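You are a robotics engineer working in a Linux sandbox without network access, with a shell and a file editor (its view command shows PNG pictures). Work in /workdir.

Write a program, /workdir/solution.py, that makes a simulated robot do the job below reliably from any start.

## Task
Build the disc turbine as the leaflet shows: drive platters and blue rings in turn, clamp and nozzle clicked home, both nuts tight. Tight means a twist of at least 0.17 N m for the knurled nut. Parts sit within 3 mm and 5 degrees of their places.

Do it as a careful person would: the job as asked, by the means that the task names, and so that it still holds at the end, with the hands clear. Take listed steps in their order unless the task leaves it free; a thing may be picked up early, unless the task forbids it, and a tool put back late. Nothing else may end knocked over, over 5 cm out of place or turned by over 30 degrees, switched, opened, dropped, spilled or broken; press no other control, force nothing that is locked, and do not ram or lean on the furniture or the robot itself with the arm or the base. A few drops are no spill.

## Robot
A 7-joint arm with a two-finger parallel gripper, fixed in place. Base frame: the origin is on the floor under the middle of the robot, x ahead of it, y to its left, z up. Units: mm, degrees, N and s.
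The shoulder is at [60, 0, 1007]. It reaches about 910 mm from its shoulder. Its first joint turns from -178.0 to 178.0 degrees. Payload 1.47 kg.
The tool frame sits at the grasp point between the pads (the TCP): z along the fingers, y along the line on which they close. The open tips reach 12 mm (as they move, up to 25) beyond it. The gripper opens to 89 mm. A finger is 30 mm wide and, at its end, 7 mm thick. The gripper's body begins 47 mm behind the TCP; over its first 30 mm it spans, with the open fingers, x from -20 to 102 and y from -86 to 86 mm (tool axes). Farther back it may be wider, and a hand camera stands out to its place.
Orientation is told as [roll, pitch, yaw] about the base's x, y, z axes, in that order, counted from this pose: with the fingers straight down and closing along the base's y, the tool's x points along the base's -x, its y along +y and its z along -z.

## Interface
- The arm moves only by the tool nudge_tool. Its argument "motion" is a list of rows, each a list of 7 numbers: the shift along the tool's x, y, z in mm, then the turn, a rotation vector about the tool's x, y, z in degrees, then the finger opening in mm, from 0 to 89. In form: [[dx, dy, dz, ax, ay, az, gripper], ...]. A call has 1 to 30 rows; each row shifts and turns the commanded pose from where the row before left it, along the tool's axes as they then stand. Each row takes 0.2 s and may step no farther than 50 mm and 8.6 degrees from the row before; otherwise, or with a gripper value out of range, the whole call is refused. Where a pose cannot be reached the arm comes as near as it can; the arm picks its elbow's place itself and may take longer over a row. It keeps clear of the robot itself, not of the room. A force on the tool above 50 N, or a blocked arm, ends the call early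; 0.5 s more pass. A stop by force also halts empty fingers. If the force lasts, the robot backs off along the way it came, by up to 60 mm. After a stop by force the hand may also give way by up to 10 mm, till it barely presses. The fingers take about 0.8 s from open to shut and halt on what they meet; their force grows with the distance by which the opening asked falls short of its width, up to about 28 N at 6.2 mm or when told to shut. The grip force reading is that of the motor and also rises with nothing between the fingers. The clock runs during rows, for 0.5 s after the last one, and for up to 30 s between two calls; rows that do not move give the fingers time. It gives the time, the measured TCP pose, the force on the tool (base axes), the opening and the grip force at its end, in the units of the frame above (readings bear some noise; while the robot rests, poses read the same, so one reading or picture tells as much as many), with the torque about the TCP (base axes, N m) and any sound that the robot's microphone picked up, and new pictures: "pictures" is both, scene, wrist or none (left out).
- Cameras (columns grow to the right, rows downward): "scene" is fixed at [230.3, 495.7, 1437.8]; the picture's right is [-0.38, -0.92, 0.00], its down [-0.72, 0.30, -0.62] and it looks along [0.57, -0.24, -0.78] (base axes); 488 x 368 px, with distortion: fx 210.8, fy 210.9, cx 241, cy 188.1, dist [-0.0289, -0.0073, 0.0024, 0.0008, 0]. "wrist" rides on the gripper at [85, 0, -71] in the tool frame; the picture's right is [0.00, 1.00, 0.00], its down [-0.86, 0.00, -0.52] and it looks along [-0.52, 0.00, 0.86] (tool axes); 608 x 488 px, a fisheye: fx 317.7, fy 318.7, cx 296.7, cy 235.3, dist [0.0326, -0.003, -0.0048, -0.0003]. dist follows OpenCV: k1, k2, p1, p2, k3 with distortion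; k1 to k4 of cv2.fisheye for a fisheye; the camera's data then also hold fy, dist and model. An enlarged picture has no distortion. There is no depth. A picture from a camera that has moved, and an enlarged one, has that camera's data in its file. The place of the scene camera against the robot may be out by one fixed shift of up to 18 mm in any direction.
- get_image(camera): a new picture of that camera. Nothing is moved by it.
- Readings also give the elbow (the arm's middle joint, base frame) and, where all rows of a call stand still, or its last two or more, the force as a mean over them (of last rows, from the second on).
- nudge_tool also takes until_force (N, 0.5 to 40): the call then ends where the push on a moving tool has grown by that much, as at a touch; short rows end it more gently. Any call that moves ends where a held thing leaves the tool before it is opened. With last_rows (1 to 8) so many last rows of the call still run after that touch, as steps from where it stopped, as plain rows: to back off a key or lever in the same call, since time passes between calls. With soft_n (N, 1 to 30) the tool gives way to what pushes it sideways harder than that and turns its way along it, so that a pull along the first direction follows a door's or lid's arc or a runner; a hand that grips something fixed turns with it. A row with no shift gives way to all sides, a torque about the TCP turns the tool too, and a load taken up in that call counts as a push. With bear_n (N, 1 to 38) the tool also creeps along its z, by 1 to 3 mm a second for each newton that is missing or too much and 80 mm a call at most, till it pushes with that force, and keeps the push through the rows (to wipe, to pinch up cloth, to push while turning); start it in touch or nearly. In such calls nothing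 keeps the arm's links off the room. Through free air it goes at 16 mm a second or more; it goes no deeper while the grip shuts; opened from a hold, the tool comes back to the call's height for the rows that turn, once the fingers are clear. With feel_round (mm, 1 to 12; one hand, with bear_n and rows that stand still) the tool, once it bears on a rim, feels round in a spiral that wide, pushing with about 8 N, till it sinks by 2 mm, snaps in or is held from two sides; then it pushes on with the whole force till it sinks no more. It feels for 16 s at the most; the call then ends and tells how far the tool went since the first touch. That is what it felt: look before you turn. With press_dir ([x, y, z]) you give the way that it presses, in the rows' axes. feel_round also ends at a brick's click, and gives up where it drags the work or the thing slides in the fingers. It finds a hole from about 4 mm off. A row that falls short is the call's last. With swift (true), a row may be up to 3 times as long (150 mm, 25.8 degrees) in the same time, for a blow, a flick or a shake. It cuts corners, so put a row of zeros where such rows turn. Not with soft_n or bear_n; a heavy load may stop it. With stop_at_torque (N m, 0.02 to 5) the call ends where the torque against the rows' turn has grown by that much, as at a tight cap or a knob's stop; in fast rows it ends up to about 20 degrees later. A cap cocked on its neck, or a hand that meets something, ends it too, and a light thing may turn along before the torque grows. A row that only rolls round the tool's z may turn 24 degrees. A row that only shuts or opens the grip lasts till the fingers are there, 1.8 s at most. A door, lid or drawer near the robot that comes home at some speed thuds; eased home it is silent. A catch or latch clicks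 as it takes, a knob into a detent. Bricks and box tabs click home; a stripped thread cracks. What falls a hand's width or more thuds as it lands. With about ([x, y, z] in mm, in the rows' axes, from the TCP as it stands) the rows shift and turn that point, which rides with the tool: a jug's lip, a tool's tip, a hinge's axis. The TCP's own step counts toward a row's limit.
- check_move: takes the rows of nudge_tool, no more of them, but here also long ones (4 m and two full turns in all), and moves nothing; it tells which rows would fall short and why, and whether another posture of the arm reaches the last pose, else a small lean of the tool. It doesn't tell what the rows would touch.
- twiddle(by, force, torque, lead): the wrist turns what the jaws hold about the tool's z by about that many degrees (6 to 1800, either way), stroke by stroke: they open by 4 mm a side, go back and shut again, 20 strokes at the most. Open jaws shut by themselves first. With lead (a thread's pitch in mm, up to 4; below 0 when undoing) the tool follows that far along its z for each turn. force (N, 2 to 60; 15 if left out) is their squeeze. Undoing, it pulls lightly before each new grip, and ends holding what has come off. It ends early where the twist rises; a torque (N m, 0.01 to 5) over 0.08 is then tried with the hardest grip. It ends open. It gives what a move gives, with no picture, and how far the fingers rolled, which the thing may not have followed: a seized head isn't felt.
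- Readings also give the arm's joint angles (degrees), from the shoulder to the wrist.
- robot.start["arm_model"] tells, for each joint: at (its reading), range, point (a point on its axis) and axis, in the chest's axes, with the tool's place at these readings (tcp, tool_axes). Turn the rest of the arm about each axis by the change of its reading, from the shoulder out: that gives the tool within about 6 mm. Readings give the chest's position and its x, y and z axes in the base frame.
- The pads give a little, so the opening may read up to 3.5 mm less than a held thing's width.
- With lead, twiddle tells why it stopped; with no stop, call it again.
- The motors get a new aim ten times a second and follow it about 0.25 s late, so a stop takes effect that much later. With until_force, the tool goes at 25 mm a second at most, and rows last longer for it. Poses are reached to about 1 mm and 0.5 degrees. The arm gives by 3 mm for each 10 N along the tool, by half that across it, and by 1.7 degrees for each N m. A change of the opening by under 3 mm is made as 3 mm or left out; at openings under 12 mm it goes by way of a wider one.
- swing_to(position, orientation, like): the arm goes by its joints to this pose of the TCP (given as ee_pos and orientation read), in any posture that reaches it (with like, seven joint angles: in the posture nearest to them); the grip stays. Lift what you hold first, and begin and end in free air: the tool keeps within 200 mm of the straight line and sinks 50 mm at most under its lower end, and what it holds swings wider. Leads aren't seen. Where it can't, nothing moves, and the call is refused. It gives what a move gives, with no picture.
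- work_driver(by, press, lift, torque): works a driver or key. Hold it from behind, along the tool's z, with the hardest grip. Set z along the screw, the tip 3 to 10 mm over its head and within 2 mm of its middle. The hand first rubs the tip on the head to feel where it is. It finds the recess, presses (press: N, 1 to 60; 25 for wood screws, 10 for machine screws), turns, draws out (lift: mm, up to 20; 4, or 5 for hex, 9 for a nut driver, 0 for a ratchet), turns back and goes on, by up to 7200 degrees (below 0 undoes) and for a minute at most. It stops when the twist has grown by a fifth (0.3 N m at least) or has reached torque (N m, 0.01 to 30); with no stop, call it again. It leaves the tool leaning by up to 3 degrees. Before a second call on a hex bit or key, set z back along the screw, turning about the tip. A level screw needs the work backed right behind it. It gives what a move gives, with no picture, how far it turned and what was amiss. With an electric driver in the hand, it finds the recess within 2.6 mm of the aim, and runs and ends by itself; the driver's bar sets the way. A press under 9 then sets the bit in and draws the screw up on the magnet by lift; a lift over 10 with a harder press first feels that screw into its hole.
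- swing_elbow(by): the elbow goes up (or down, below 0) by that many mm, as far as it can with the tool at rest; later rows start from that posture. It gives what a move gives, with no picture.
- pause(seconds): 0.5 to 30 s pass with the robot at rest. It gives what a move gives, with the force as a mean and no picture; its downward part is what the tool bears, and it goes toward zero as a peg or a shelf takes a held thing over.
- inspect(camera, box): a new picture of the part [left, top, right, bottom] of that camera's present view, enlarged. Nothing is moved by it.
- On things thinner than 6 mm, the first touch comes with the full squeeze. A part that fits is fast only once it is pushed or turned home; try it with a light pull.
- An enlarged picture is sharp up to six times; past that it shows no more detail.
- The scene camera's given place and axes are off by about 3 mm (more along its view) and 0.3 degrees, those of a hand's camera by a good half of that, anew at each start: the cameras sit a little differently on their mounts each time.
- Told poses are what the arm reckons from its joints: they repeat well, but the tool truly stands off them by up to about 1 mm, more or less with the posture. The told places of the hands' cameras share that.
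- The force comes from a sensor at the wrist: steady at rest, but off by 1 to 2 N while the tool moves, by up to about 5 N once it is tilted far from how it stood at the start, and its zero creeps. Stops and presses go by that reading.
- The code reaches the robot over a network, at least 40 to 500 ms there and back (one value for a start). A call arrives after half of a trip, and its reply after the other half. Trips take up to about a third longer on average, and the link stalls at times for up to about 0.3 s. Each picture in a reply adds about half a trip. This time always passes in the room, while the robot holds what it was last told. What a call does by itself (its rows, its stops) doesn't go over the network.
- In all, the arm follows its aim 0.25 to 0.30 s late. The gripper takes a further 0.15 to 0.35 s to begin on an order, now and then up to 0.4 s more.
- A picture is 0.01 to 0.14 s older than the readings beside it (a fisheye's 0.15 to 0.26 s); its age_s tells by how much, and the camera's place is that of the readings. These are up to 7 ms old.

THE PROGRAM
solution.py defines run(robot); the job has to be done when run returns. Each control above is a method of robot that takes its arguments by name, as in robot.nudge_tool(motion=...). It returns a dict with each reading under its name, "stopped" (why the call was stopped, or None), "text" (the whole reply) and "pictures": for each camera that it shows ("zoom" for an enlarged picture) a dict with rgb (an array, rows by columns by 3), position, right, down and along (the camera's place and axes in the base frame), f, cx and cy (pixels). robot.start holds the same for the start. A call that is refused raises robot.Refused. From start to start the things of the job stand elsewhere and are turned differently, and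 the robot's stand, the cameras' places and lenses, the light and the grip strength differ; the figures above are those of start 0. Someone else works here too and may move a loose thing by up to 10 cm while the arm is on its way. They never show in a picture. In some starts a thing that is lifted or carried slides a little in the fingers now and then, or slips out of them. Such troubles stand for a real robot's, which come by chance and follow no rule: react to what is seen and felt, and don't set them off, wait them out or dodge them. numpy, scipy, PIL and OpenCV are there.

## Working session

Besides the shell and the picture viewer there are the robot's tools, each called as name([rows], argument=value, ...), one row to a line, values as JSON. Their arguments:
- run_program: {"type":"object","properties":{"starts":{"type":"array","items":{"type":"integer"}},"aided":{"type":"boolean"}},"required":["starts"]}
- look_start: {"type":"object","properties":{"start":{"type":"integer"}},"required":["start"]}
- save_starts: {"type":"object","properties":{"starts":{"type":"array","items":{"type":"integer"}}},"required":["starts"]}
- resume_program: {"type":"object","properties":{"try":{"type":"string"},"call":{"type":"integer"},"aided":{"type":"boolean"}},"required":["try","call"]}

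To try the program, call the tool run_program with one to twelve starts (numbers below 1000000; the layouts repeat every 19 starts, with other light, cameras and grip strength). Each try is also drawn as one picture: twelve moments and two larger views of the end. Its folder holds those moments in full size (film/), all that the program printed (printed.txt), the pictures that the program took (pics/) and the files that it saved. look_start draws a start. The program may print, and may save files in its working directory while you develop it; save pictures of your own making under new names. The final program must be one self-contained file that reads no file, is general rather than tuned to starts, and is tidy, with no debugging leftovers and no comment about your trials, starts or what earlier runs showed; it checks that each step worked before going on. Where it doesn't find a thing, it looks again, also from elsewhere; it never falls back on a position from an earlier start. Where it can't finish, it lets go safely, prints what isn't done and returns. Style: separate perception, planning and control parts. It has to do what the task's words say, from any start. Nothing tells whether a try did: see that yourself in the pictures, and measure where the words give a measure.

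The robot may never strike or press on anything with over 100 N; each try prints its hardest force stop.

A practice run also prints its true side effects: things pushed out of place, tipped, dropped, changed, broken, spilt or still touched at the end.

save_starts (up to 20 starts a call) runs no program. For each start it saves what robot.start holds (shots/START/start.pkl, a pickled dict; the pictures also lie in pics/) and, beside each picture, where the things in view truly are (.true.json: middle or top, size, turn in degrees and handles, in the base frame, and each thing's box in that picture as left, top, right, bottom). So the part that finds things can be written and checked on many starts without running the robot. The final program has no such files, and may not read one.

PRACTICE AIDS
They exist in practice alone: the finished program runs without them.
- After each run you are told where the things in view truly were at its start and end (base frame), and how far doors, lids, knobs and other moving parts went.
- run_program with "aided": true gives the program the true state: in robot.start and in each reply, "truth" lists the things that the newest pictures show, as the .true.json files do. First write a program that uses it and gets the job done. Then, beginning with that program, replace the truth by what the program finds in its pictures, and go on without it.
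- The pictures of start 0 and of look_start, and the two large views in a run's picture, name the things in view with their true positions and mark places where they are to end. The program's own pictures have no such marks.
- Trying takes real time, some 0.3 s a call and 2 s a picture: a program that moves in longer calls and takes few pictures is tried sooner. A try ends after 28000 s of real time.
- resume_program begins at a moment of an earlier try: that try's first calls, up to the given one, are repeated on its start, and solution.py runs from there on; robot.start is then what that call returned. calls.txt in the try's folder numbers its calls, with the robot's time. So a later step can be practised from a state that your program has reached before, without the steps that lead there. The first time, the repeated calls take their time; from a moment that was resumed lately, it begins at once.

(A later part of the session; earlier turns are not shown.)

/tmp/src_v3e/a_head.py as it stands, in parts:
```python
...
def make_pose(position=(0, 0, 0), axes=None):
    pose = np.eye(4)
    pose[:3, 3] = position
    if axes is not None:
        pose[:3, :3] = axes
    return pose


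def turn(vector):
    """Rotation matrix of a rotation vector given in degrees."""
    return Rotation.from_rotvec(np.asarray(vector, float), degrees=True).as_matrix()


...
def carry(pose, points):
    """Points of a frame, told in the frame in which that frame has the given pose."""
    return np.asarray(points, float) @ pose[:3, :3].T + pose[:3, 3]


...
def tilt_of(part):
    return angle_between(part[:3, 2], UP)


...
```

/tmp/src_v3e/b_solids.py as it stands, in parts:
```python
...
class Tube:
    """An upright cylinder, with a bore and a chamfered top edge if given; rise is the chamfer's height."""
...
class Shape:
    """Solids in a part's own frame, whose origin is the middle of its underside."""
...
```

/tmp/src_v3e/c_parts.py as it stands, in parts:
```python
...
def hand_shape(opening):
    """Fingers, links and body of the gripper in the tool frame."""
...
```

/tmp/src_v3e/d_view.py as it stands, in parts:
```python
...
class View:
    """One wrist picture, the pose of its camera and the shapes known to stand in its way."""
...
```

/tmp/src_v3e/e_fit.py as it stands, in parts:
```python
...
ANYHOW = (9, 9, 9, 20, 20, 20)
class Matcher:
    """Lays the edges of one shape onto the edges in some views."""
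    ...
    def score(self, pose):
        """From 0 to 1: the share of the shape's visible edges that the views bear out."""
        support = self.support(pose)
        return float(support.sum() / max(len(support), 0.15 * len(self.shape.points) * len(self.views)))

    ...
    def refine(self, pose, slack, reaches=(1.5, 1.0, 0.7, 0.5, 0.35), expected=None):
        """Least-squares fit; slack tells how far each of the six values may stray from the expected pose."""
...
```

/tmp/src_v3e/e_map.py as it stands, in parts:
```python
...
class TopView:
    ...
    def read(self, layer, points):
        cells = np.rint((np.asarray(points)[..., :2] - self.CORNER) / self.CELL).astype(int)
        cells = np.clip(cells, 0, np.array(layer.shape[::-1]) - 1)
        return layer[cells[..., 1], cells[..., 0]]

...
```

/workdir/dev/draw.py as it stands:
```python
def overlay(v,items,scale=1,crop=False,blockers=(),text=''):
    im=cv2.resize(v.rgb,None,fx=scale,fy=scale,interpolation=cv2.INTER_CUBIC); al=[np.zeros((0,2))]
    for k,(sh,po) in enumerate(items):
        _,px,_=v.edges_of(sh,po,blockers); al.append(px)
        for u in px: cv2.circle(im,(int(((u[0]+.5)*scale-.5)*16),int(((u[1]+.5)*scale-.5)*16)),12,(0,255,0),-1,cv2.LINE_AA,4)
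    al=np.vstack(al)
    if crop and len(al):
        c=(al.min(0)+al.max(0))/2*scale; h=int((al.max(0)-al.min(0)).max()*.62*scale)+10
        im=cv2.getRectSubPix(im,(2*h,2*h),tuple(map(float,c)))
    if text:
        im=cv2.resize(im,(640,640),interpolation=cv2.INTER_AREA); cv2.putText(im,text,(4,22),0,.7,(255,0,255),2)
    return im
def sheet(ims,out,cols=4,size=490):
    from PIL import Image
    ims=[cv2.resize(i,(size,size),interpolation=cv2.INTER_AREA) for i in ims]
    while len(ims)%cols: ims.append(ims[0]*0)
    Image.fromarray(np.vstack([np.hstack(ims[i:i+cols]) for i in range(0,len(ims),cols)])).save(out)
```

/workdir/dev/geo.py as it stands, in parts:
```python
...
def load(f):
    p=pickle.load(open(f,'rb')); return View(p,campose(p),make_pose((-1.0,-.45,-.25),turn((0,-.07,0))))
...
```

View /tmp/b.png

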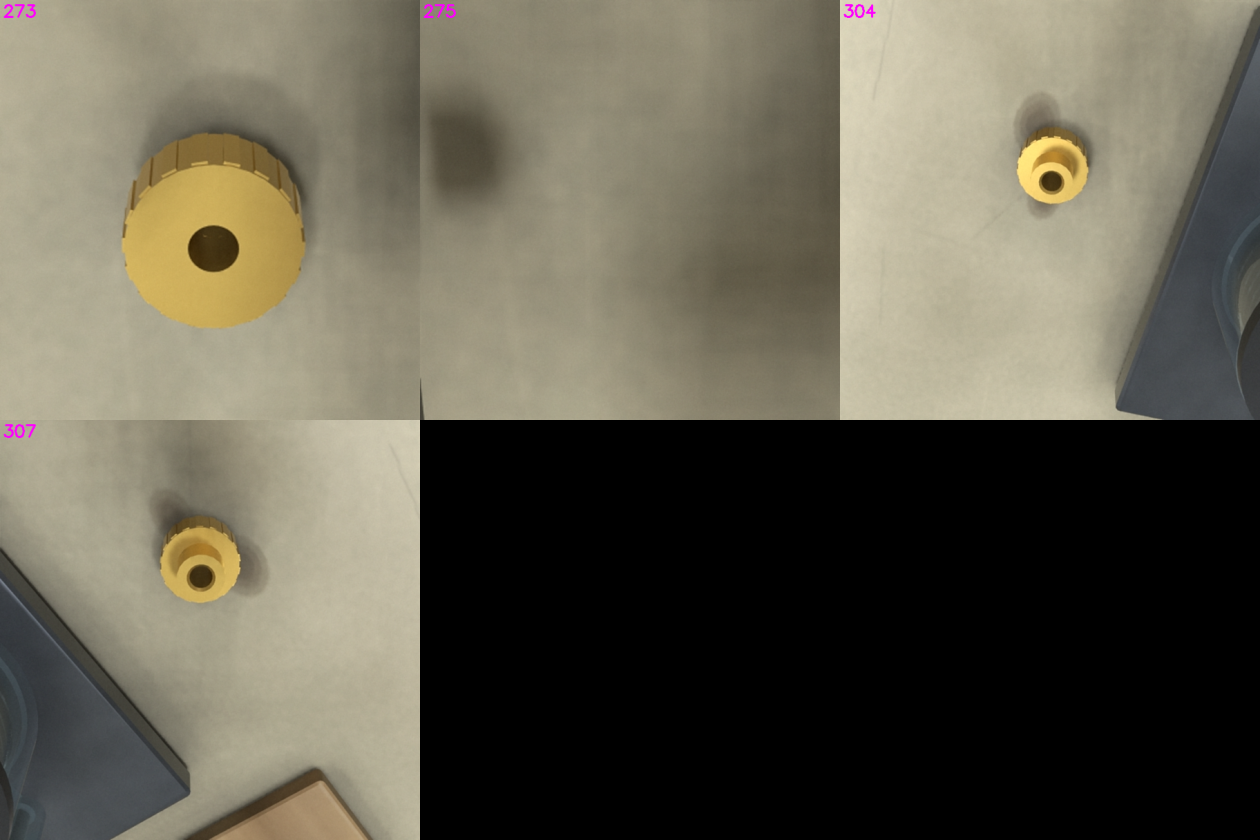

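View /tmp/a.png

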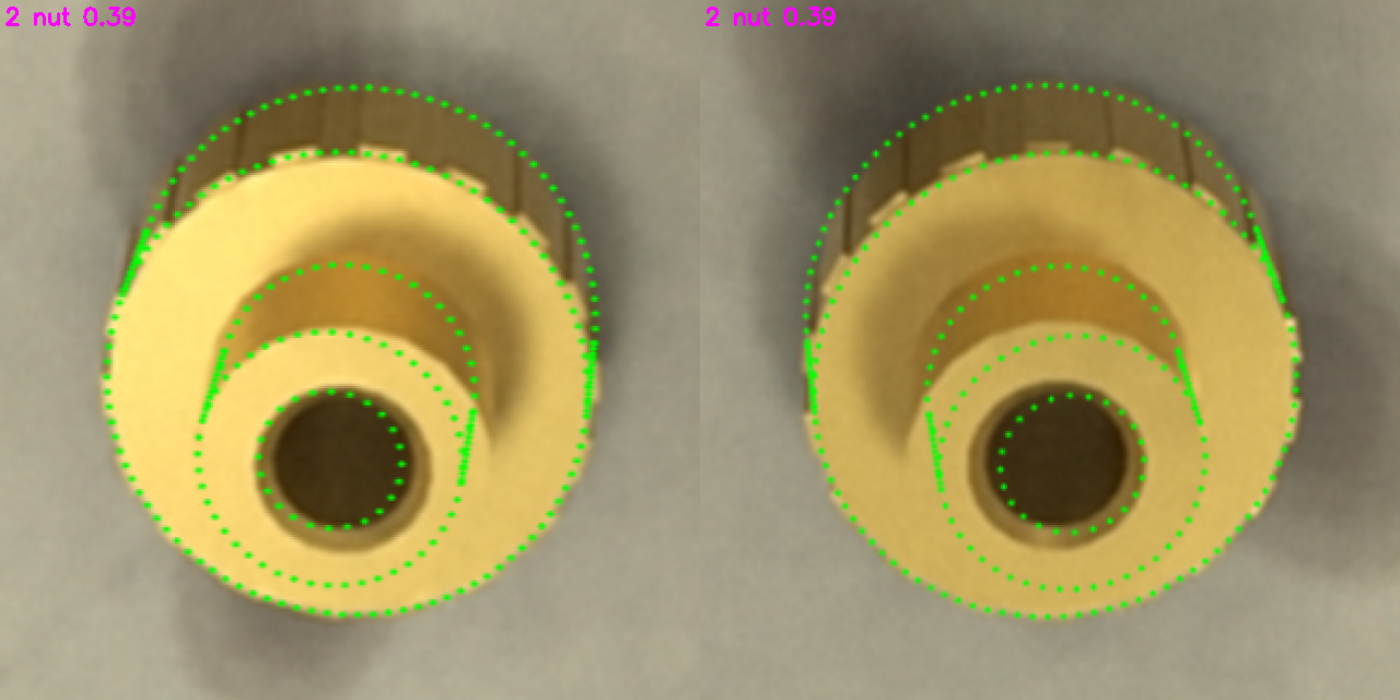

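```bash
cd /workdir && cat src/g_plan.py
```

```text
# ======================================================================================
# Planning
# ======================================================================================

TRAVEL_HEIGHT = BENCH_HEIGHT + 140  # of the TCP; any held part then passes over the studs
LEANS = np.arange(-30, 61, 5)
AWKWARD = 45.0  # cost from which a pose of the hand is too close to something, or to a limit of the arm


@dataclass(frozen=True)
class Step:
    """One part of the leaflet; its seat is told in the frame of the part that takes it."""
    name: str
    kind: Kind
    onto: Kind
    seat: tuple
    entry: float            # height of the part's underside at which it meets its pin or socket
    fastening: str = ""
    landing: float = 0.0    # how far short of its seat it rests until it is fastened

    @property
    def depth(self):
        return self.entry - self.seat[2]


def assembly_steps():
    """The steps of the leaflet, in their order."""
    steps, stack = [Step("hub", HUB, BASE, (0, 0, COLLAR_TOP), SPINDLE_TOP)], FLANGE_TOP
    for layer in range(PLATTER.count + RING.count):
        kind = RING if layer % 2 else PLATTER
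        steps.append(Step(f"{kind.name} {layer // 2 + 1}", kind, HUB, (0, 0, stack), HUB_SHOULDER))
        stack += kind.shape.height + 0.05
    rim = PLATE_TOP + CASING_TOP
    return steps + [
        Step("clamp", CLAMP, HUB, (0, 0, stack + 0.5), HUB_TOP - 3.4, "press", 2.0),
        Step("casing", CASING, BASE, (0, 0, PLATE_TOP), STUD_TOP),
        Step("nozzle", NOZZLE, CASING, (0, INLET_Y, INLET_TOP - SPIGOT_LENGTH), INLET_TOP, "plug", 5.0),
        Step("cover", COVER, BASE, (0, 0, rim), STUD_TOP),
        Step("nut 1", NUT, BASE, (-STUD_X, 0, rim + COVER_THICKNESS), STUD_TOP, "thread", 6.0),
        Step("nut 2", NUT, BASE, (STUD_X, 0, rim + COVER_THICKNESS), STUD_TOP, "thread", 6.0)]


class Layout:
    """What stands where."""

    def __init__(self):
        self.bench, self.bench_map, self.base = BENCH_HEIGHT, None, None
        self.loose, self.fitted = [], []  # fitted parts are told in the frame of the turbine's base
        self.homes = np.zeros((0, 3))     # where the parts stood at first
        self.holders = []                 # points on the boards that hold the platters and the rings

    def things(self):
        fitted = [Thing(thing.kind, self.base.pose @ thing.pose, 1.0) for thing in self.fitted]
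        return [self.base, *fitted, *self.loose]

    def obstacles(self):
        return cKDTree(np.vstack(self.holders + [carry(thing.pose, thing.kind.shape.skin) for thing in self.things()]))

    def seat_of(self, step):
        frame = next((thing.pose for thing in self.fitted if thing.kind is step.onto), np.eye(4))
        return self.base.pose @ upright(*frame[:3, 3], yaw_of(frame)) @ make_pose(step.seat)

    def add_fitted(self, thing):
        self.fitted.append(Thing(thing.kind, inverse(self.base.pose) @ thing.pose))

    def floor_under(self, thing):
        """Height of what a part lies on; the pegs on which platters and rings wait leave room below them."""
        lowest = thing.points[:, 2].min()
        return self.bench if thing.kind.rest and abs(lowest - self.bench - thing.kind.rest) < 1.8 else lowest


def hand_axes(yaw, lean=0.0):
    """Fingers down, leaning about the line on which they close; a positive lean lifts the camera."""
    return turn((0, 0, yaw)) @ FINGERS_DOWN @ turn((0, lean, 0))


def closing_along(line):
    """The axes of the most upright hand whose fingers close along a line."""
    down = unit(line * line[2] - UP)
    return np.column_stack([np.cross(line, down), line, down])


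def hand_yaw(tool):
    return float(np.degrees(np.arctan2(-tool[0, 1], tool[1, 1])))


def slant_of(hold):
    """The lean of the hand at which a part with this pose in the tool frame is upright."""
    return float(np.degrees(np.arctan2(hold[0, 2], -hold[2, 2])))


def over(tool):
    return raised(tool, TRAVEL_HEIGHT - tool[2, 3])


def eased(count):
    """Shares of a way at which its steps end, for a gentle start and stop."""
    speed = np.minimum(np.minimum(np.arange(1, count + 1), np.arange(count, 0, -1)), 3)
    return np.cumsum(speed) / speed.sum()


def straight(start, goal, stride, gentle=False):
    """Poses on a straight line, up to its end."""
    gap = inverse(start) @ goal
    count = int(max(np.linalg.norm(gap[:3, 3]) / stride, np.linalg.norm(turn_vector(gap[:3, :3])) / 8.0)) + 1
    shares = eased(count + 2) if gentle else np.arange(1, count + 1) / count
    return [between(start, goal, share) for share in shares]


class Workspace:
    """Where the hand can go. Its side is its turn from having the camera towards the shoulder."""

    def __init__(self, start):
        points, axes = (np.array(start["arm_model"][key], float) for key in ("point", "axis"))
        self.shoulder = np.array(start["chest position"]) + points[1] @ np.array(start["chest axes"])
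        self.upper_arm, self.forearm = np.linalg.norm(points[[3, 5]] - points[[1, 3]], axis=1)
        self.crank = np.radians(angle_between(points[5] - points[3], axes[4]))
        hand = np.array(start["arm_model"]["tcp"]) - points[5]
        self.hand_length, self.wrist_offset = hand @ axes[6], np.linalg.norm(np.cross(hand, axes[6]))

    def polar(self, pose):
        x, y = pose[:2, 3] - self.shoulder[:2]
        return float(np.degrees(np.arctan2(y, x))), float(np.hypot(x, y))

    def side_of(self, tool):
        return (self.polar(tool)[0] - hand_yaw(tool)) % 360

    def pose_at(self, azimuth, radius, height, side, lean=0.0):
        position = self.shoulder * LEVEL + radius * heading(azimuth) + UP * height
        return make_pose(position, hand_axes(azimuth - side, lean))

    def posture(self, tool):
        """By how many mm the arm, elbow up, could stretch further, and the angles of its three wrist joints."""
        fingers, forearm = tool[:3, 2], heading(self.polar(tool)[0]) - 0.5 * UP
        for _ in range(3):
            offset = self.wrist_offset * unit(forearm - fingers * (forearm @ fingers))
            wrist = tool[:3, 3] - self.hand_length * fingers - offset - self.shoulder
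            distance, outwards = np.linalg.norm(wrist), unit(wrist * LEVEL)
            cosine = (self.forearm ** 2 + distance ** 2 - self.upper_arm ** 2) / (2 * self.forearm * distance)
            pitch = np.arcsin(wrist[2] / distance) - np.arccos(min(cosine, 1)) - self.crank
            forearm = np.cos(pitch) * outwards + np.sin(pitch) * UP
        hinge = np.cross(forearm, fingers)
        return (self.upper_arm + self.forearm - distance, angle_about(forearm, np.cross(UP, outwards), hinge),
                angle_between(forearm, fingers), angle_about(fingers, hinge, -tool[:3, 1]))

    def arc(self, start, goal, stride):
        """Poses on an arc round the shoulder, on which the wrist does not run into its end stop."""
        def values(tool):
            lean = turn_vector(hand_axes(hand_yaw(tool)).T @ tool[:3, :3])
            return np.array([*self.polar(tool), tool[2, 3], self.side_of(tool), *lean])

        first, last = values(start), values(goal)
        change = last - first
        length = np.linalg.norm([np.radians(change[0]) * max(first[1], last[1]), *change[1:3]])
        angle = abs(change[0] - change[3]) + np.linalg.norm(change[4:])
        shares = eased(int(max(length / stride, angle / 8.0)) + 3)
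        return [self.pose_at(*row[:4]) @ make_pose(axes=turn(row[4:])) for row in first + np.outer(shares, change)]

    def route(self, start, goal, stride):
        """The way to a pose; a hand that leans or reaches far is drawn in and set upright for it."""
        def righted(tool):
            azimuth, radius = self.polar(tool)
            return self.pose_at(azimuth, min(radius, 640), tool[2, 3], np.clip(self.side_of(tool), 30, 330))

        turning = np.linalg.norm(turn_vector(start[:3, :3].T @ goal[:3, :3])) > 30 or flat_distance(start, goal) > 60
        strained = [tool for tool in (start, goal) if lean_of(tool) > 22 or self.polar(tool)[1] > 680]
        stops = [start, *map(righted, strained if turning else []), goal]
        return [pose for a, b in zip(stops, stops[1:]) for pose in self.arc(a, b, stride)]


def mirrored(x, y, z):
    """A grid of points on both sides of the hand."""
    half = grid_of(x, y, z)[:, :3]
    return np.vstack([half, half * (1, -1, 1)])


@lru_cache(maxsize=None)
def hand_outline(opening):
    """Points on the outside of the fingers, and on the gripper, its camera and the wrist, in the tool frame."""
    tip = tip_reach(opening)
    fingers = mirrored(around(15, 5), opening / 2 + np.array([0, 4.5, 9]), tip - np.arange(5, 49, 6))
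    links = mirrored(around(18, 6), opening / 2 + np.arange(0, 43, 6), [tip - 52, tip - 65])
    body = mirrored(np.arange(-20, 21, 8), np.arange(0, 50, 8), [-47])
    camera = mirrored(np.arange(24, 105, 8), np.arange(0, 25, 8), [-48, -75])
    wrist = mirrored([-42, 42], [0, 15, 30], np.arange(-240, -70, 20))
    return fingers, np.vstack([links, body, camera, wrist])


def opening_for(kind):
    return min(kind.width + 12, WIDEST_OPENING)


@dataclass
class Grasp:
    tool: np.ndarray   # where the hand takes the part
    opening: float     # with which it gets there
    hazard: float      # the part of the cost that is for getting at the part and holding it
    cost: float


def resemblance(tool, other):
    """From 0 to 1: how alike two poses of the hand are, whichever way round its fingers stand."""
    return np.abs(np.diag(tool[:3, :3].T @ other[:3, :3])).prod() ** 8 * (flat_distance(tool, other) < 25)


class Planner:
    """Chooses how the hand stands when it looks at a part, takes it, fits it or puts it down."""
    PAD = grid_of(around(14, 1), 0, np.arange(0.5, 20, 0.25))[:, :3]  # across a finger, and back from its tip

    def __init__(self, space, layout):
        self.space, self.layout = space, layout
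        self.failed = []  # poses in which the hand has tried in vain to take the present part

    def rating(self, opening):
        """A function that tells how awkward a pose of the hand is among the things as they now stand."""
        tree, bench_map = self.layout.obstacles(), self.layout.bench_map

        def crowding(tool):
            fingers, body = (carry(tool, points) for points in hand_outline(round(opening)))
            gaps = np.array([tree.query(points, distance_upper_bound=20)[0].min() - margin
                             for points, margin in ((np.vstack([fingers, fingers + 25 * UP]), 0), (body, 4))])
            heights, overhang = body[:, 2] - self.layout.bench, bench_map.overhang(body)
            return (np.sum(100 * ramp(gaps, 4, 0) + 4 * ramp(gaps, 14, 4))
                    + 100 * ramp(heights.min(), 12, 4) + 25 * (bench_map.clutter(body) * ramp(heights, 52, 30)).max()
                    + 100 * ramp(overhang - np.maximum(0.5 * heights - 20, 0), 0, 20).max() + 0.1 * overhang.max())

        def strain(tool):
            spare, twist, bend, roll = np.array([self.space.posture(pose) for pose in (tool, over(tool))]).T
            play, near = 180 - np.abs(roll).max(), self.space.polar(tool)[1] < 400
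            wound = abs(roll[0] + 180 - self.space.side_of(tool)) > 120
            return (100 * ramp(spare.min(), 8, -10) + 6 * ramp(spare.min(), 20, 8)
                    + 100 * (ramp(play, 29, 10) + wound) + ((play - (90 if near else 60)) / 70) ** 2
                    + lean_of(tool) * (0.25 + 2 * ramp(bend.min(), 25, 12) + 2 * ramp(np.abs(twist).max(), 95, 120)))

        return lambda tool: crowding(tool) + strain(tool)

    def viewpoints(self, point):
        """Two poses from which the camera sees a point from different sides."""
        (azimuth, radius), cost = self.space.polar(make_pose(point)), self.rating(WIDEST_OPENING)
        return [min((self.space.pose_at(azimuth, reach, TRAVEL_HEIGHT + 20, side) for reach in range(280, 661, 20)),
                    key=lambda tool: cost(tool) + 0.1 * abs(self.space.polar(tool)[1] - radius))
                for side in (65, 295)]

    def closing_lines(self, thing):
        """Directions, square to a part's axis and nearly level, in which the fingers may close on it."""
        axis = thing.pose[:3, 2]
        if thing.kind.grip_yaws and (thing.kind is not NOZZLE or tilt_of(thing.pose) < 30):
            return [thing.pose[:3, :3] @ heading(yaw + 90) for yaw in thing.kind.grip_yaws]
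        level = unit(np.cross(axis + 1e-6 * heading(self.space.polar(thing.pose)[0]), UP))
        lines = [turn(axis * angle) @ level for angle in np.arange(0, 360, 7.5)]
        return [line for line in lines if abs(line[2]) < 0.3]

    def bite(self, thing, axes, lowest, edge):
        """The pose in which the pads cover a part's waist best, and by what area; edge +-1 takes it with their side."""
        kind, axis = thing.kind, thing.pose[:3, 2]
        corners = np.stack([(self.PAD * (-1, 0, 1) + (x, 0, 0)) @ axes.T for x in (-16, 16)])
        allowed = thing.waist[2] + corners[..., 2] - abs(axes[2, 1]) * (kind.width / 2 + 7) >= lowest
        allowed &= edge * self.PAD[:, 0] >= 10 * abs(edge)
        allowed &= self.PAD[:, 2] >= min(0.4 * (thing.waist[2] - lowest), 2.5)  # or the tips ride up over it
        if axes[:, 2] @ axis < -0.2:
            allowed &= corners @ axis >= (kind.tips - kind.waist if tilt_of(thing.pose) < 55 else -17)
        area = (16 - np.abs(self.PAD[:, 0])) * self.PAD[:, 2] * allowed.all(0)
        across, _, back = self.PAD[area.argmax()]
        return make_pose(thing.waist - axes @ (across, 0, tip_reach(kind.width) - back), axes), area.max()

    def grasps(self, thing, floor):
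        """Ways to take a part, the best first. A thin part that lies flat is pinched with the fingers' corners."""
        top, wide, tree = thing.points[:, 2].max(), opening_for(thing.kind), self.layout.obstacles()
        width = thing.kind.width
        shut_tips = mirrored(around(15, 3), width / 2 + np.array([4.5, 8]), tip_reach(width) - 1.5)

        def options(opening, leans, edges):
            rating, fingers = self.rating(opening), hand_outline(round(opening))[0]
            for line, lean, edge in product(self.closing_lines(thing), leans, edges):
                axes = closing_along(line) @ turn((0, lean, 0))
                tool, area = self.bite(thing, axes, min(floor + 0.7, top - 3.5), edge)
                slant = slant_of(inverse(tool) @ thing.pose)
                left_over = abs(slant - np.clip(slant, LEANS[0], LEANS[-1]))
                access = (rating(tool) + 5 * self.layout.bench_map.clutter(carry(tool, fingers)).mean()
                          + 60 * ramp(tree.query(carry(tool, shut_tips))[0].min(), 2.4, 1.2)
                          + (wide - opening) * (0.5 + 8 * abs(line[2])))
                risk = (60 / (area + 0.1) + 60 * (top - floor < 3) * ramp(abs(lean), 25, 10)
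                        + 40 * sum(resemblance(tool, other) for other in self.failed))
                righting = 0.3 * abs(slant) + left_over + 30 * ramp(left_over, 0, thing.kind.steady)
                yield Grasp(tool, opening, access + risk, access + risk + righting)

        found = list(options(wide, [0], [0]))
        if tilt_of(thing.pose) > 3 or min(grasp.cost for grasp in found) > 14:
            found += options(wide, LEANS[LEANS != 0], [0])
        if min(grasp.cost for grasp in found) > AWKWARD or self.failed:
            found += options(thing.kind.width + 6, LEANS, (-1, 0, 1))
        return sorted(found, key=lambda grasp: grasp.cost)

    def grasp_by_ends(self, thing):
        """The grasp on the top of a toppled casing's end faces; across, its ears make it too wide."""
        opening, height = opening_for(thing.kind), CASING.width / 2 - 14 + tip_reach(thing.kind.width)
        tools = [make_pose(thing.waist, closing_along(way * thing.pose[:3, 2])) @ make_pose((0, 0, -height))
                 for way in (-1, 1)]
        return Grasp(min(tools, key=self.rating(opening)), opening, 0.0, 0.0)

    def give(self, kind, tool):
        """Under a push the arm gives outwards; this is the cost of pads that do not face that way."""
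        return 6 * np.cos(np.radians(self.space.side_of(tool))) ** 2 if kind is NOZZLE else 0.0

    def upright_grasp(self, thing):
        """The grasp by which a part on its seat is pushed or screwed home."""
        return min(self.grasps(thing, self.layout.bench),
                   key=lambda grasp: grasp.cost + 5 * lean_of(grasp.tool) + self.give(thing.kind, grasp.tool))

    def fitting(self, kind, hold, seat, side, cost=None):
        """The best of the turns that a held part may have on its seat, as a pose, and its cost."""
        cost = cost or self.rating(opening_for(kind))

        def total(yaw):
            tool = seat @ upright(0, 0, 0, yaw) @ inverse(hold)
            extra = self.give(kind, tool) + 20 * bool(kind.period and yaw % min(kind.period, 180))
            if kind is CASING:  # its inlet has to stay within easy reach
                extra += 10 * ramp(self.space.polar(tool @ hold @ upright(0, INLET_Y, 0))[1], 620, 700)
            return cost(tool) + abs(self.space.side_of(tool) - side) / 100 + extra

        least, yaw = min((total(yaw), yaw) for yaw in range(0, 360, 180 if kind.large else 10))
        return upright(0, 0, 0, yaw), least

    def best_grasp(self, thing, seat, side):
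        """The grasp that suits both the place where a part lies and its seat."""
        if thing.kind is TOPPLED_CASING:
            return self.grasp_by_ends(thing)
        cost = self.rating(opening_for(thing.kind))

        def total(grasp):
            grasp_side = self.space.side_of(grasp.tool)
            hold = inverse(grasp.tool) @ thing.pose
            hidden = 2 * abs(hold[0, 0]) if thing.kind is COVER else 1.5 * hold[0, 1] if thing.kind is CASING else 0
            return (grasp.cost + hidden + abs(grasp_side - side) / 100
                    + min(self.fitting(thing.kind, hold, seat, grasp_side, cost)[1], 2 * AWKWARD))

        return min(self.grasps(thing, self.layout.floor_under(thing))[:24], key=total)

    def dragging(self, thing):
        """The pose in which shut fingers bear on a hemmed-in part, and the shift that takes it into the open."""
        tree, cost, skin = self.layout.obstacles(), self.rating(0), carry(thing.pose, thing.kind.shape.skin)

        def room(shift):
            gaps = [min(tree.query(skin + share * shift + 3 * UP)[0].min() / share, 25) for share in (0.2, 0.5, 1)]
            return sum(gaps) - 40 * self.layout.bench_map.clutter(skin + 1.5 * shift).mean()

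        way, options = max((40 * heading(angle) for angle in range(0, 360, 15)), key=room), []
        for point, side in product([skin.mean(0), *skin[::1 + len(skin) // 30]], range(30, 331, 15)):
            tool = self.space.pose_at(*self.space.polar(make_pose(point)), tip_reach(0), side)
            under = skin[(np.abs(carry(inverse(tool), skin)[:, :2]) < (14, 6)).all(1)]
            if len(under):
                options.append(raised(tool, under[:, 2].max()))
        return min(options, key=lambda tool: cost(tool) + cost(shifted(tool, way / 2))
                   + flat_distance(tool, make_pose(skin.mean(0) + way / 8))), way

    def resting_place(self, kind, hold, start):
        """The pose of the hand that puts a held part on bare bench, as nearly upright as can be."""
        homes, cost = self.layout.homes, self.rating(opening_for(kind))
        spots = np.vstack([(share * homes[:, None] + (1 - share) * homes).reshape(-1, 3) for share in (0.1, 0.3, 0.45)])
        radius = np.linalg.norm((spots - self.space.shoulder)[:, :2], axis=1)
        gaps = [np.linalg.norm((spots - thing.waist)[:, :2], axis=1) - thing.kind.shape.radius
                for thing in self.layout.things()]
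        merit = np.min([self.layout.bench_map.elbow_room(spots), *gaps], 0) - 0.2 * np.abs(radius - 500)
        lean = (-55 * hold[1, 2], 0, 0) if kind is TOPPLED_CASING else (0, np.clip(slant_of(hold), *LEANS[[0, -1]]), 0)
        outline = np.vstack([carry(hold, kind.shape.points), [(x, 0, tip_reach(kind.width)) for x in (-15, 15)]])
        options = []
        for spot, side in product(spots[np.argsort(-merit)[:30:3]], range(30, 331, 15)):
            axes = self.space.pose_at(*self.space.polar(make_pose(spot)), 0, side)[:3, :3] @ turn(lean)
            height = self.layout.bench - (outline @ axes[2]).min()
            options.append(make_pose((spot - axes @ hold[:3, 3]) * LEVEL + UP * height, axes))
        return min(options, key=lambda tool: cost(tool) + flat_distance(tool, start) / 200)

    def pressing(self, point, opening, side):
        """The upright pose of the hand in which its finger tips rest on a point."""
        cost, place = self.rating(opening), self.space.polar(make_pose(point))
        tools = [self.space.pose_at(*place, point[2] + tip_reach(opening), other) for other in range(30, 331, 15)]
        return min(tools, key=lambda tool: cost(tool) + abs(self.space.side_of(tool) - side) / 100)

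    def stroke(self, tool, back, forth):
        """The longest run of turns about the hand's axis, within the limits, that keeps it clear."""
        cost, runs = self.rating(opening_for(NUT)), [[]]
        angles = np.arange(back, forth + 1, 5.0)
        costs = [cost(tool @ upright(0, 0, 0, angle)) for angle in angles]
        for angle, value in zip(angles, costs):
            if value < min(costs) + 15:
                runs[-1].append(angle)
            else:
                runs.append([])
        best = max(runs, key=lambda run: len(run) + 100 * any(abs(angle) <= 5 for angle in run))
        return best[0], best[-1]
```

```bash
cd /workdir && cat src/b_solids.py; ls dev; cat dev/e9.py; cat dev/mk.sh
```

```text
# ======================================================================================
# Shapes of the parts
# ======================================================================================

SKIN = 0.2  # solids are shrunk by this much so that they do not hide their own edges


def slab_span(start, step, low, high):
    step = np.where(np.abs(step) < 1e-9, 1e-9, step)
    a, b = (low - start) / step, (high - start) / step
    return np.minimum(a, b), np.maximum(a, b)


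def line_samples(a, b, spacing):
    a, b = np.asarray(a, float), np.asarray(b, float)
    count = max(1, int(np.linalg.norm(b - a) / spacing))
    along = (np.arange(count)[:, None] + 0.5) / count
    return a + along * (b - a), np.tile(unit(b - a), (count, 1))


class Tube:
    """An upright cylinder, with a bore and a chamfered top edge if given; rise is the chamfer's height."""

    def __init__(self, radius, low, high, bore=0.0, at=(0.0, 0.0), chamfer=0.0, rise=None):
        self.radius, self.low, self.high, self.bore, self.at = radius, low, high, bore, np.array(at, float)
        self.shoulder, self.top_radius = high - (rise or chamfer), radius - chamfer

    def edges(self, spacing):
        """Yields the points of each edge, their tangents, and whether it is a chamfer's edge."""
        rims = [(self.radius, self.low, False), (self.radius, self.shoulder, self.shoulder < self.high)]
        if self.shoulder < self.high:
            rims.append((self.top_radius, self.high, True))
        if self.bore:
            rims += [(self.bore, self.low, False), (self.bore, self.high, False)]
        for radius, z, bevel in rims:
            angle = np.linspace(0, 2 * np.pi, 4 * max(4, round(1.57 * round(radius) / spacing)), False)
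            radial = np.c_[np.cos(angle), np.sin(angle), 0 * angle]
            yield radial * radius + (*self.at, z), np.cross(UP, radial), bevel

    def outline(self, eye, spacing):
        """Yields the lines along which the wall turns away from the eye."""
        to_eye = eye[:2] - self.at
        distance = np.linalg.norm(to_eye)
        profile = [(self.radius, self.low), (self.radius, self.shoulder), (self.top_radius, self.high)]
        for side in (-1, 1) if distance > self.radius * 1.1 else ():
            angle = np.arctan2(to_eye[1], to_eye[0]) + side * np.arccos(self.radius / distance)
            corners = [radius * heading(np.degrees(angle)) + (*self.at, z) for radius, z in profile]
            yield from (line_samples(a, b, spacing) for a, b in zip(corners, corners[1:]) if b[2] - a[2] > 3.5)

    def contains(self, points):
        radius = np.linalg.norm(points[:, :2] - self.at, axis=1)
        return ((radius < self.radius) & (radius >= self.bore)
                & (points[:, 2] > self.low) & (points[:, 2] < self.high))

    def blocks(self, points, rays):
        """Which of the unit rays from the points run through this solid."""
        start, step = points[:, :2] - self.at, rays[:, :2]
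        square = (step * step).sum(1) + 1e-12
        middle = -(start * step).sum(1) / square
        miss = ((start + middle[:, None] * step) ** 2).sum(1)

        def half_chord(radius):
            return np.sqrt(np.maximum(radius ** 2 - miss, 0) / square)

        hole = half_chord(self.bore + SKIN) if self.bore else 0.0
        hit = np.zeros(len(points), bool)
        for radius, high in {(self.radius, self.shoulder), (self.top_radius, self.high)}:
            enter, leave = slab_span(points[:, 2], rays[:, 2], self.low, high - SKIN)
            chord = half_chord(radius - SKIN)
            enter = np.maximum(np.maximum(enter, middle - chord), 0)
            leave = np.minimum(leave, middle + chord)
            hit |= (leave > enter) & ((enter < middle - hole) | (leave > middle + hole))
        return hit


class Prism:
    """An upright prism over a convex polygon whose corners run counter-clockwise."""

    def __init__(self, corners, low, high, chamfer=0.0):
        self.corners, self.low, self.high, self.chamfer = np.array(corners, float), low, high, chamfer
        sides = unit(np.roll(self.corners, -1, 0) - self.corners)
        self.normals = np.c_[sides[:, 1], -sides[:, 0]]
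        self.offsets = (self.normals * self.corners).sum(1)

    def edges(self, spacing):
        shoulder = self.high - self.chamfer
        rims = [(self.corners, self.low, False), (self.corners, shoulder, self.chamfer > 0)]
        if self.chamfer:
            mitre = self.normals + np.roll(self.normals, 1, 0)
            mitre /= (mitre * self.normals).sum(1, keepdims=True)
            rims.append((self.corners - self.chamfer * mitre, self.high, True))
        for corners, z, bevel in rims:
            for a, b in zip(corners, np.roll(corners, -1, 0)):
                yield *line_samples((*a, z), (*b, z), spacing), bevel
        for corner in self.corners:
            yield *line_samples((*corner, self.low), (*corner, shoulder), spacing), False

    def outline(self, eye, spacing):
        return ()

    def contains(self, points):
        return ((points[:, :2] @ self.normals.T < self.offsets).all(1)
                & (points[:, 2] > self.low) & (points[:, 2] < self.high))

    def blocks(self, points, rays):
        enter, leave = slab_span(points[:, 2], rays[:, 2], self.low, self.high - self.chamfer / 2 - SKIN)
        side_in, side_out = slab_span(points[:, :2] @ self.normals.T, rays[:, :2] @ self.normals.T,
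                                      -1e6, self.offsets - SKIN)
        return np.minimum(leave, side_out.min(1)) > np.maximum(np.maximum(enter, side_in.max(1)), 0)


def block(x0, x1, y0, y1, low, high, chamfer=0.0):
    return Prism([(x0, y0), (x1, y0), (x1, y1), (x0, y1)], low, high, chamfer)


def hexagon(across_flats, low, high, chamfer):
    return Prism([heading(60 * k)[:2] * across_flats / np.sqrt(3) for k in range(6)], low, high, chamfer)


class Shape:
    """Solids in a part's own frame, whose origin is the middle of its underside."""

    def __init__(self, solids, clear=(), spacing=1.0):
        self.opaque, self.solids, self.spacing = list(solids), [*solids, *clear], spacing
        points, tangents = [], []
        for solid in self.solids:
            for rim, tangent, bevel in solid.edges(spacing):
                real = bevel | self.has_edge(rim, tangent)
                points.append(rim[real])
                tangents.append(tangent[real])
        self.points, self.tangents = np.vstack(points), np.vstack(tangents)
        self.height = float(self.points[:, 2].max())
        self.radius = float(np.linalg.norm(self.points[:, :2], axis=1).max())

    def contains(self, points):
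        return np.any([solid.contains(points) for solid in self.solids], 0)

    @cached_property
    def skin(self):
        """Points all over the shape, for keeping the hand clear of it."""
        low, high = self.points.min(0), self.points.max(0)
        grid = grid_of(*(np.arange(b - 0.5, a, -3.0) for a, b in zip(low, high)))[:, :3]
        return np.vstack([self.points[::3], grid[self.contains(grid)]])

    def has_edge(self, points, tangents):
        """False where an edge of one solid lies inside another one or flush with it."""
        side = unit(np.cross(tangents, (1e-3, 2e-3, 1.0)))
        other = np.cross(tangents, side)
        angles = np.radians(np.arange(7.5, 360, 15))
        filled = np.mean([self.contains(points + 0.3 * (np.cos(a) * side + np.sin(a) * other)) for a in angles], 0)
        return (np.abs(filled - 0.5) > 0.1) & (filled < 0.95)

    def hides(self, points, eye):
        rays = unit(eye - points)
        return np.any([solid.blocks(points, rays) for solid in self.opaque], 0)

    def visible_edges(self, eye):
        lines = [(self.points, self.tangents)]
        for solid in self.solids:
            lines += solid.outline(eye, self.spacing)
        points, tangents = (np.vstack(column) for column in zip(*lines))
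        seen = ~self.hides(points, eye)
        return points[seen], tangents[seen]


audit.py
base.py
col.py
dims.py
draw.py
e1.py
e10.py
e2.py
e3.py
e4.py
e5.py
e6.py
e7.py
e8.py
e9.py
geo.py
lib.py
log.sh
mk.sh
mont.py
pics.py
res.py
smoke.py
sub.py
sum.sh
t2.py
t3.py
tcal.py
tcas0.py
tcas1.py
tcas2.py
tcases.py
tgrasp.py
tleaf.py
tplan.py
tstray.py
tsurvey.py
wrap.py


_full = run
def run(robot):
    global ARCS, ATTEMPTS
    import os
    s = int(os.environ.get('S9') or os.getcwd().split('start')[-1]); rng = np.random.default_rng(s)
    if s >= 100: return _full(robot)
    ARCS, ATTEMPTS = ARCS[:1], 6
    b = Builder(robot); a = b.arm; pl = b.planner
    b.scout.survey()
    st = {q.name: q for q in b.steps}
    b.steps = [st['casing']]; th = b.locate(st['casing'])
    a.opening = 89.0; a.travel(over(pl.best_grasp(th, b.layout.seat_of(st['casing']), a.side).tool))
    try: th = b.sight(th, 9.0); a.call(robot.pause, seconds=1)
    except Setback: th = b.scout.search(CASING, th.waist)
    rate = pl.rating(89)
    def at(line, lean):
        down = -UP; return pl.bite(th, np.column_stack([np.cross(line, down), line, down]) @ turn((0, lean, 0)), 741, 0)[0]
    for _ in range(2):
      tool = min((at(l, -28) for l in pl.closing_lines(th)), key=lambda t: rate(t) + rate(raised(t, 50) @ make_pose(axes=turn((0, 85, 0)))))
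      try: a.travel(over(tool)); a.lower(tool, (45, 4.9)); b.sight(th, 3.0); b.close_on(th, tool); a.rise(); break
      except Setback: b.release(); a.rise(); th = b.scout.search(CASING, th.waist)
    a.run(straight(a.aim, a.aim @ make_pose(axes=turn((0, 85, 0))), 20))
    a.probe((raised(a.aim, -110), 4.0), force=3.0); b.release(); a.call(robot.pause, seconds=2); b.eyes.whole()
    place = b.last_place
    loc = b.locate
    def locate(step):
        if b.last_place is None and step.kind is CASING: b.last_place = place
        return loc(step)
    b.locate = locate
    b.complete(st['casing'])
    state = {'n': None}; follow = a.follow
    def dropping(poses, openings=None, **o):
        if state['n'] is not None and b.held and len(poses) > 3:
            state['n'] -= 1
            if state['n'] < 0:
                state['n'] = None
                k = min(int(rng.integers(6, 9)), len(poses) - 1)
                follow(poses[:k + 2], ([a.opening] * (k - 1) + [opening_for(b.held.kind)] * 3)[:len(poses)], **o)
                a.call(robot.pause, seconds=2); b.eyes.whole()
                print(f'drop: at {a.pose[:3,3].round()}')
                return 'dropped for the test'
        return follow(poses, openings, **o)
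    a.follow = dropping
    for name in ('nozzle', 'cover'):
        state['n'] = int(rng.choice([0, 1]))
        b.steps = [st[name]]
        try: b.complete(st[name])
        except Defeat as e: print('defeat:', e); b.withdraw()
#!/bin/bash
# mk.sh dev [extra files] | final
cd /workdir
if [ "$1" = final ]; then cat src/[a-y]_*.py > solution.py; else shift; cat src/[a-y]_*.py dev/draw.py "$@" dev/wrap.py > solution.py; fi
python3 -c "import solution" && wc -l solution.py; rm -rf __pycache__
```

```bash
cd /workdir && cat dev/smoke.py && cat > /tmp/nutdim.py <<'EOF'
exec(open('/workdir/dev/lib.py').read())
S=pickle.load(open('/workdir/runs/026_start304/strays.pkl','rb')); s=S[2]
V=[View(cv2.imdecode(rgb,1),f,c,None,cam,[(hand_shape(89),tool)]) for rgb,f,c,cam,tool in s['views']]
p0=make_pose((343,209.5,750.3),turn((180,0,0)))@make_pose((0,0,-10.5))
for r in (6.2,6.7,6.85,7.0,7.15):
  for b in (3.35,3.9,4.05,4.2):
    sh=Shape([Tube(r,0,10,b),Tube(11.68,10,21,3.35)],spacing=0.8)
    m=Matcher(V,sh); p=m.refine(m.refine(p0,ANYHOW),ANYHOW)
    print(r,b,round(m.score(p),2),round(tilt_of(p),1),carry(p,(0,0,10.5)))
for h in (0.8,1.5,2,2.5,3):
    sh=Shape([Tube(6.95,0,h,4.1),Tube(6.95,h,10,3.35),Tube(11.68,10,21,3.35)],spacing=0.8)
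    m=Matcher(V,sh); p=m.refine(m.refine(p0,ANYHOW),ANYHOW)
    print('h',h,round(m.score(p),2),round(tilt_of(p),1),carry(p,(0,0,10.5)))
EOF
python3 /tmp/nutdim.py; python3 dev/tcases.py nut
```

```text
"""Runs solution.py against a crude stand-in: recorded pictures for the survey, then fits that always agree."""
import sys,pickle,os,numpy as np,cv2,runpy
d=sys.argv[1]; L=pickle.load(open(f'/workdir/runs/{d}/log.pkl','rb'))
for _,_,r in L:
    for p in r['pictures'].values(): p['rgb']=cv2.imdecode(p['rgb'],1)
os.makedirs('/tmp/smoke_start114',exist_ok=True); os.chdir('/tmp/smoke_start114')
G={'__name__':'__main__'}; exec(compile(open('/workdir/solution.py').read(),'solution.py','exec'),G); globals().update({k:v for k,v in G.items() if k[0]!='_'})
rng=np.random.default_rng(int(sys.argv[2]) if len(sys.argv)>2 else 0); P=float(sys.argv[3]) if len(sys.argv)>3 else 0
B=[]; init=Builder.__init__
def _i(s,r): init(s,r); B.append(s)
Builder.__init__=_i
class Fake:
    class Refused(Exception): pass
    def __init__(s):
        s.start=L[0][2]; s.w=89; s.set(s.start['ee_pos'],s.start['orientation'])
        s.whole=[r for n,_,r in L if n=='get_image'][:9]; s.zoom=[r for n,_,r in L if n=='inspect'][:4]; s.i=s.j=0
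    def set(s,p,o): s.T=make_pose(p,Rotation.from_euler('xyz',o,degrees=True).as_matrix()@FINGERS_DOWN)
    def reply(s,stopped=None,**k):
        return {**s.start,'pictures':{},'truth':[],'ee_pos':s.T[:3,3].round(1).tolist(),'orientation':Rotation.from_matrix(s.T[:3,:3]@FINGERS_DOWN).as_euler('xyz',degrees=True).round(1).tolist(),'width':s.w,'stopped':stopped,'text':'','joint angles':[0,0,0,110,0,70,B[0].arm.side-180],**k}
    def swing_to(s,position,orientation,like): s.set(position,orientation); return s.reply()
    def pause(s,seconds): return s.reply()
    def get_image(s,camera): s.i+=1; return s.whole[(s.i-1)%9]
    def inspect(s,camera,box): s.j+=1; return s.zoom[(s.j-1)%4]
    def nudge_tool(s,motion,until_force=None,stop_at_torque=None,bear_n=None):
        assert 1<=len(motion)<=30
        for r in motion:
            assert np.linalg.norm(r[:3])<=50 and (np.linalg.norm(r[3:6])<=8.6 or np.hypot(*r[3:5])<1e-3 and abs(r[5])<=24) and 0<=r[6]<=89,r
            s.T=s.T@make_pose(r[:3],turn(r[3:6])); s.w=max(r[6],B[0].steps[0].kind.width-.2) if B[0].steps else r[6]
            if until_force and r[6]==14 and s.T[2,3]<740+15.3+tip_reach(14): return s.reply('force')
        if B[0].layout.bench_map and rng.random()<P: return s.reply('blocked')
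        return s.reply('torque' if stop_at_torque else None,**({'heard':'snap'} if len(motion)==2 and not until_force else {}))
bf,ff=Matcher.best_fit,Matcher.free_fits
def _bf(s,g,*a,**k):
    if not B[0].layout.bench_map: return bf(s,g,*a,**k)
    return g[0] if len(a)>1 and a[1]==(1,1,3,2,2,3) else g[len(g)//2],(.8 if rng.random()>P else .1)
Matcher.best_fit=_bf; _sc=Matcher.score; Matcher.score=lambda s,p: .8 if B[0].layout.bench_map else _sc(s,p)
Matcher.free_fits=lambda s,a,regions,cell:[(make_pose(regions[0].mean(0)*LEVEL+UP*775,a[rng.integers(len(a))] if rng.random()<.4 else None),.8 if rng.random()<.8 else .1)]
run(Fake())
6.2 3.35 0.4 177.0 [342.93 209.53 750.27]
6.2 3.9 0.38 179.3 [343.03 209.46 750.38]
6.2 4.05 0.41 179.7 [343.07 209.47 750.34]
6.2 4.2 0.4 179.7 [343.07 209.47 750.33]
6.7 3.35 0.48 179.4 [343.11 209.46 749.91]
6.7 3.9 0.47 179.4 [343.07 209.45 750.17]
6.7 4.05 0.5 179.8 [343.07 209.46 750.26]
6.7 4.2 0.49 179.7 [343.07 209.46 750.21]
6.85 3.35 0.51 179.8 [343.12 209.48 750.12]
6.85 3.9 0.51 179.9 [343.1  209.47 750.17]
6.85 4.05 0.53 179.9 [343.1  209.48 750.21]
6.85 4.2 0.53 179.9 [343.1  209.48 750.19]
7.0 3.35 0.52 179.9 [343.09 209.48 750.35]
7.0 3.9 0.52 179.7 [343.09 209.47 750.39]
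7.0 4.05 0.54 179.9 [343.09 209.48 750.34]
7.0 4.2 0.53 179.8 [343.08 209.48 750.35]
7.15 3.35 0.49 179.3 [343.06 209.47 750.55]
7.15 3.9 0.5 179.2 [343.06 209.48 750.58]
7.15 4.05 0.52 179.6 [343.06 209.47 750.5 ]
7.15 4.2 0.51 179.5 [343.05 209.47 750.53]
h 0.8 0.59 179.9 [343.1  209.48 750.28]
h 1.5 0.58 179.9 [343.1  209.48 750.3 ]
h 2 0.57 179.9 [343.1  209.48 750.28]
h 2.5 0.57 179.9 [343.1  209.48 750.28]
h 3 0.57 179.9 [343.09 209.48 750.29]
ok  014_start42 1 nut 0.64 [1.39, 1.57] [462. 179. 750.] 0 (463, 179, 750, 0) 8s
ok  015_start45 9 nut 0.55 [1.24, 1.45] [489. 323. 817.] 90 (489, 322, 817, 90) 12s
ok  015_start45 11 nut 0.57 [1.39, 1.41] [489. 324. 818.] 90 (489, 323, 817, 90) 11s
ok  015_start45 22 nut 0.61 [1.46, 1.54] [488. 323. 818.] 90 (488, 322, 817, 90) 9s
ok  015_start45 23 nut 0.57 [1.37, 1.43] [488. 323. 817.] 90 (488, 323, 817, 90) 11s
ok  015_start45 24 nut 0.57 [1.49, 1.28] [488. 323. 817.] 90 (488, 322, 817, 90) 12s
ok  017_start43 18 nut 0.59 [1.35, 1.55] [430. 341. 756.] 68 (430, 341, 756, 66) 9s
ok  017_start45 20 nut 0.44 [0.99, 1.17] [466. 320. 821.] 130 (466, 319, 821, 128) 9s
BAD 017_start45 27 nut 0.37 [0.87, 0.92] [512. 324. 815.] 178 (511, 323, 816, 180) 12s
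ok  017_start45 28 nut 0.42 [1.03, 1.02] [512. 324. 816.] 177 (511, 323, 816, 180) 9s
ok  017_start47 19 nut 0.53 [1.2, 1.42] [303. 237. 751.] 90 (304, 237, 751, 90) 9s
ok  017_start47 22 nut 0.63 [1.45, 1.58] [514. 376. 750.] 0 (514, 376, 750, 0) 11s
ok  017_start49 17 nut 0.61 [1.55, 1.35] [457. 136. 750.] 0 (456, 136, 750, 0) 13s
12 of 13
```

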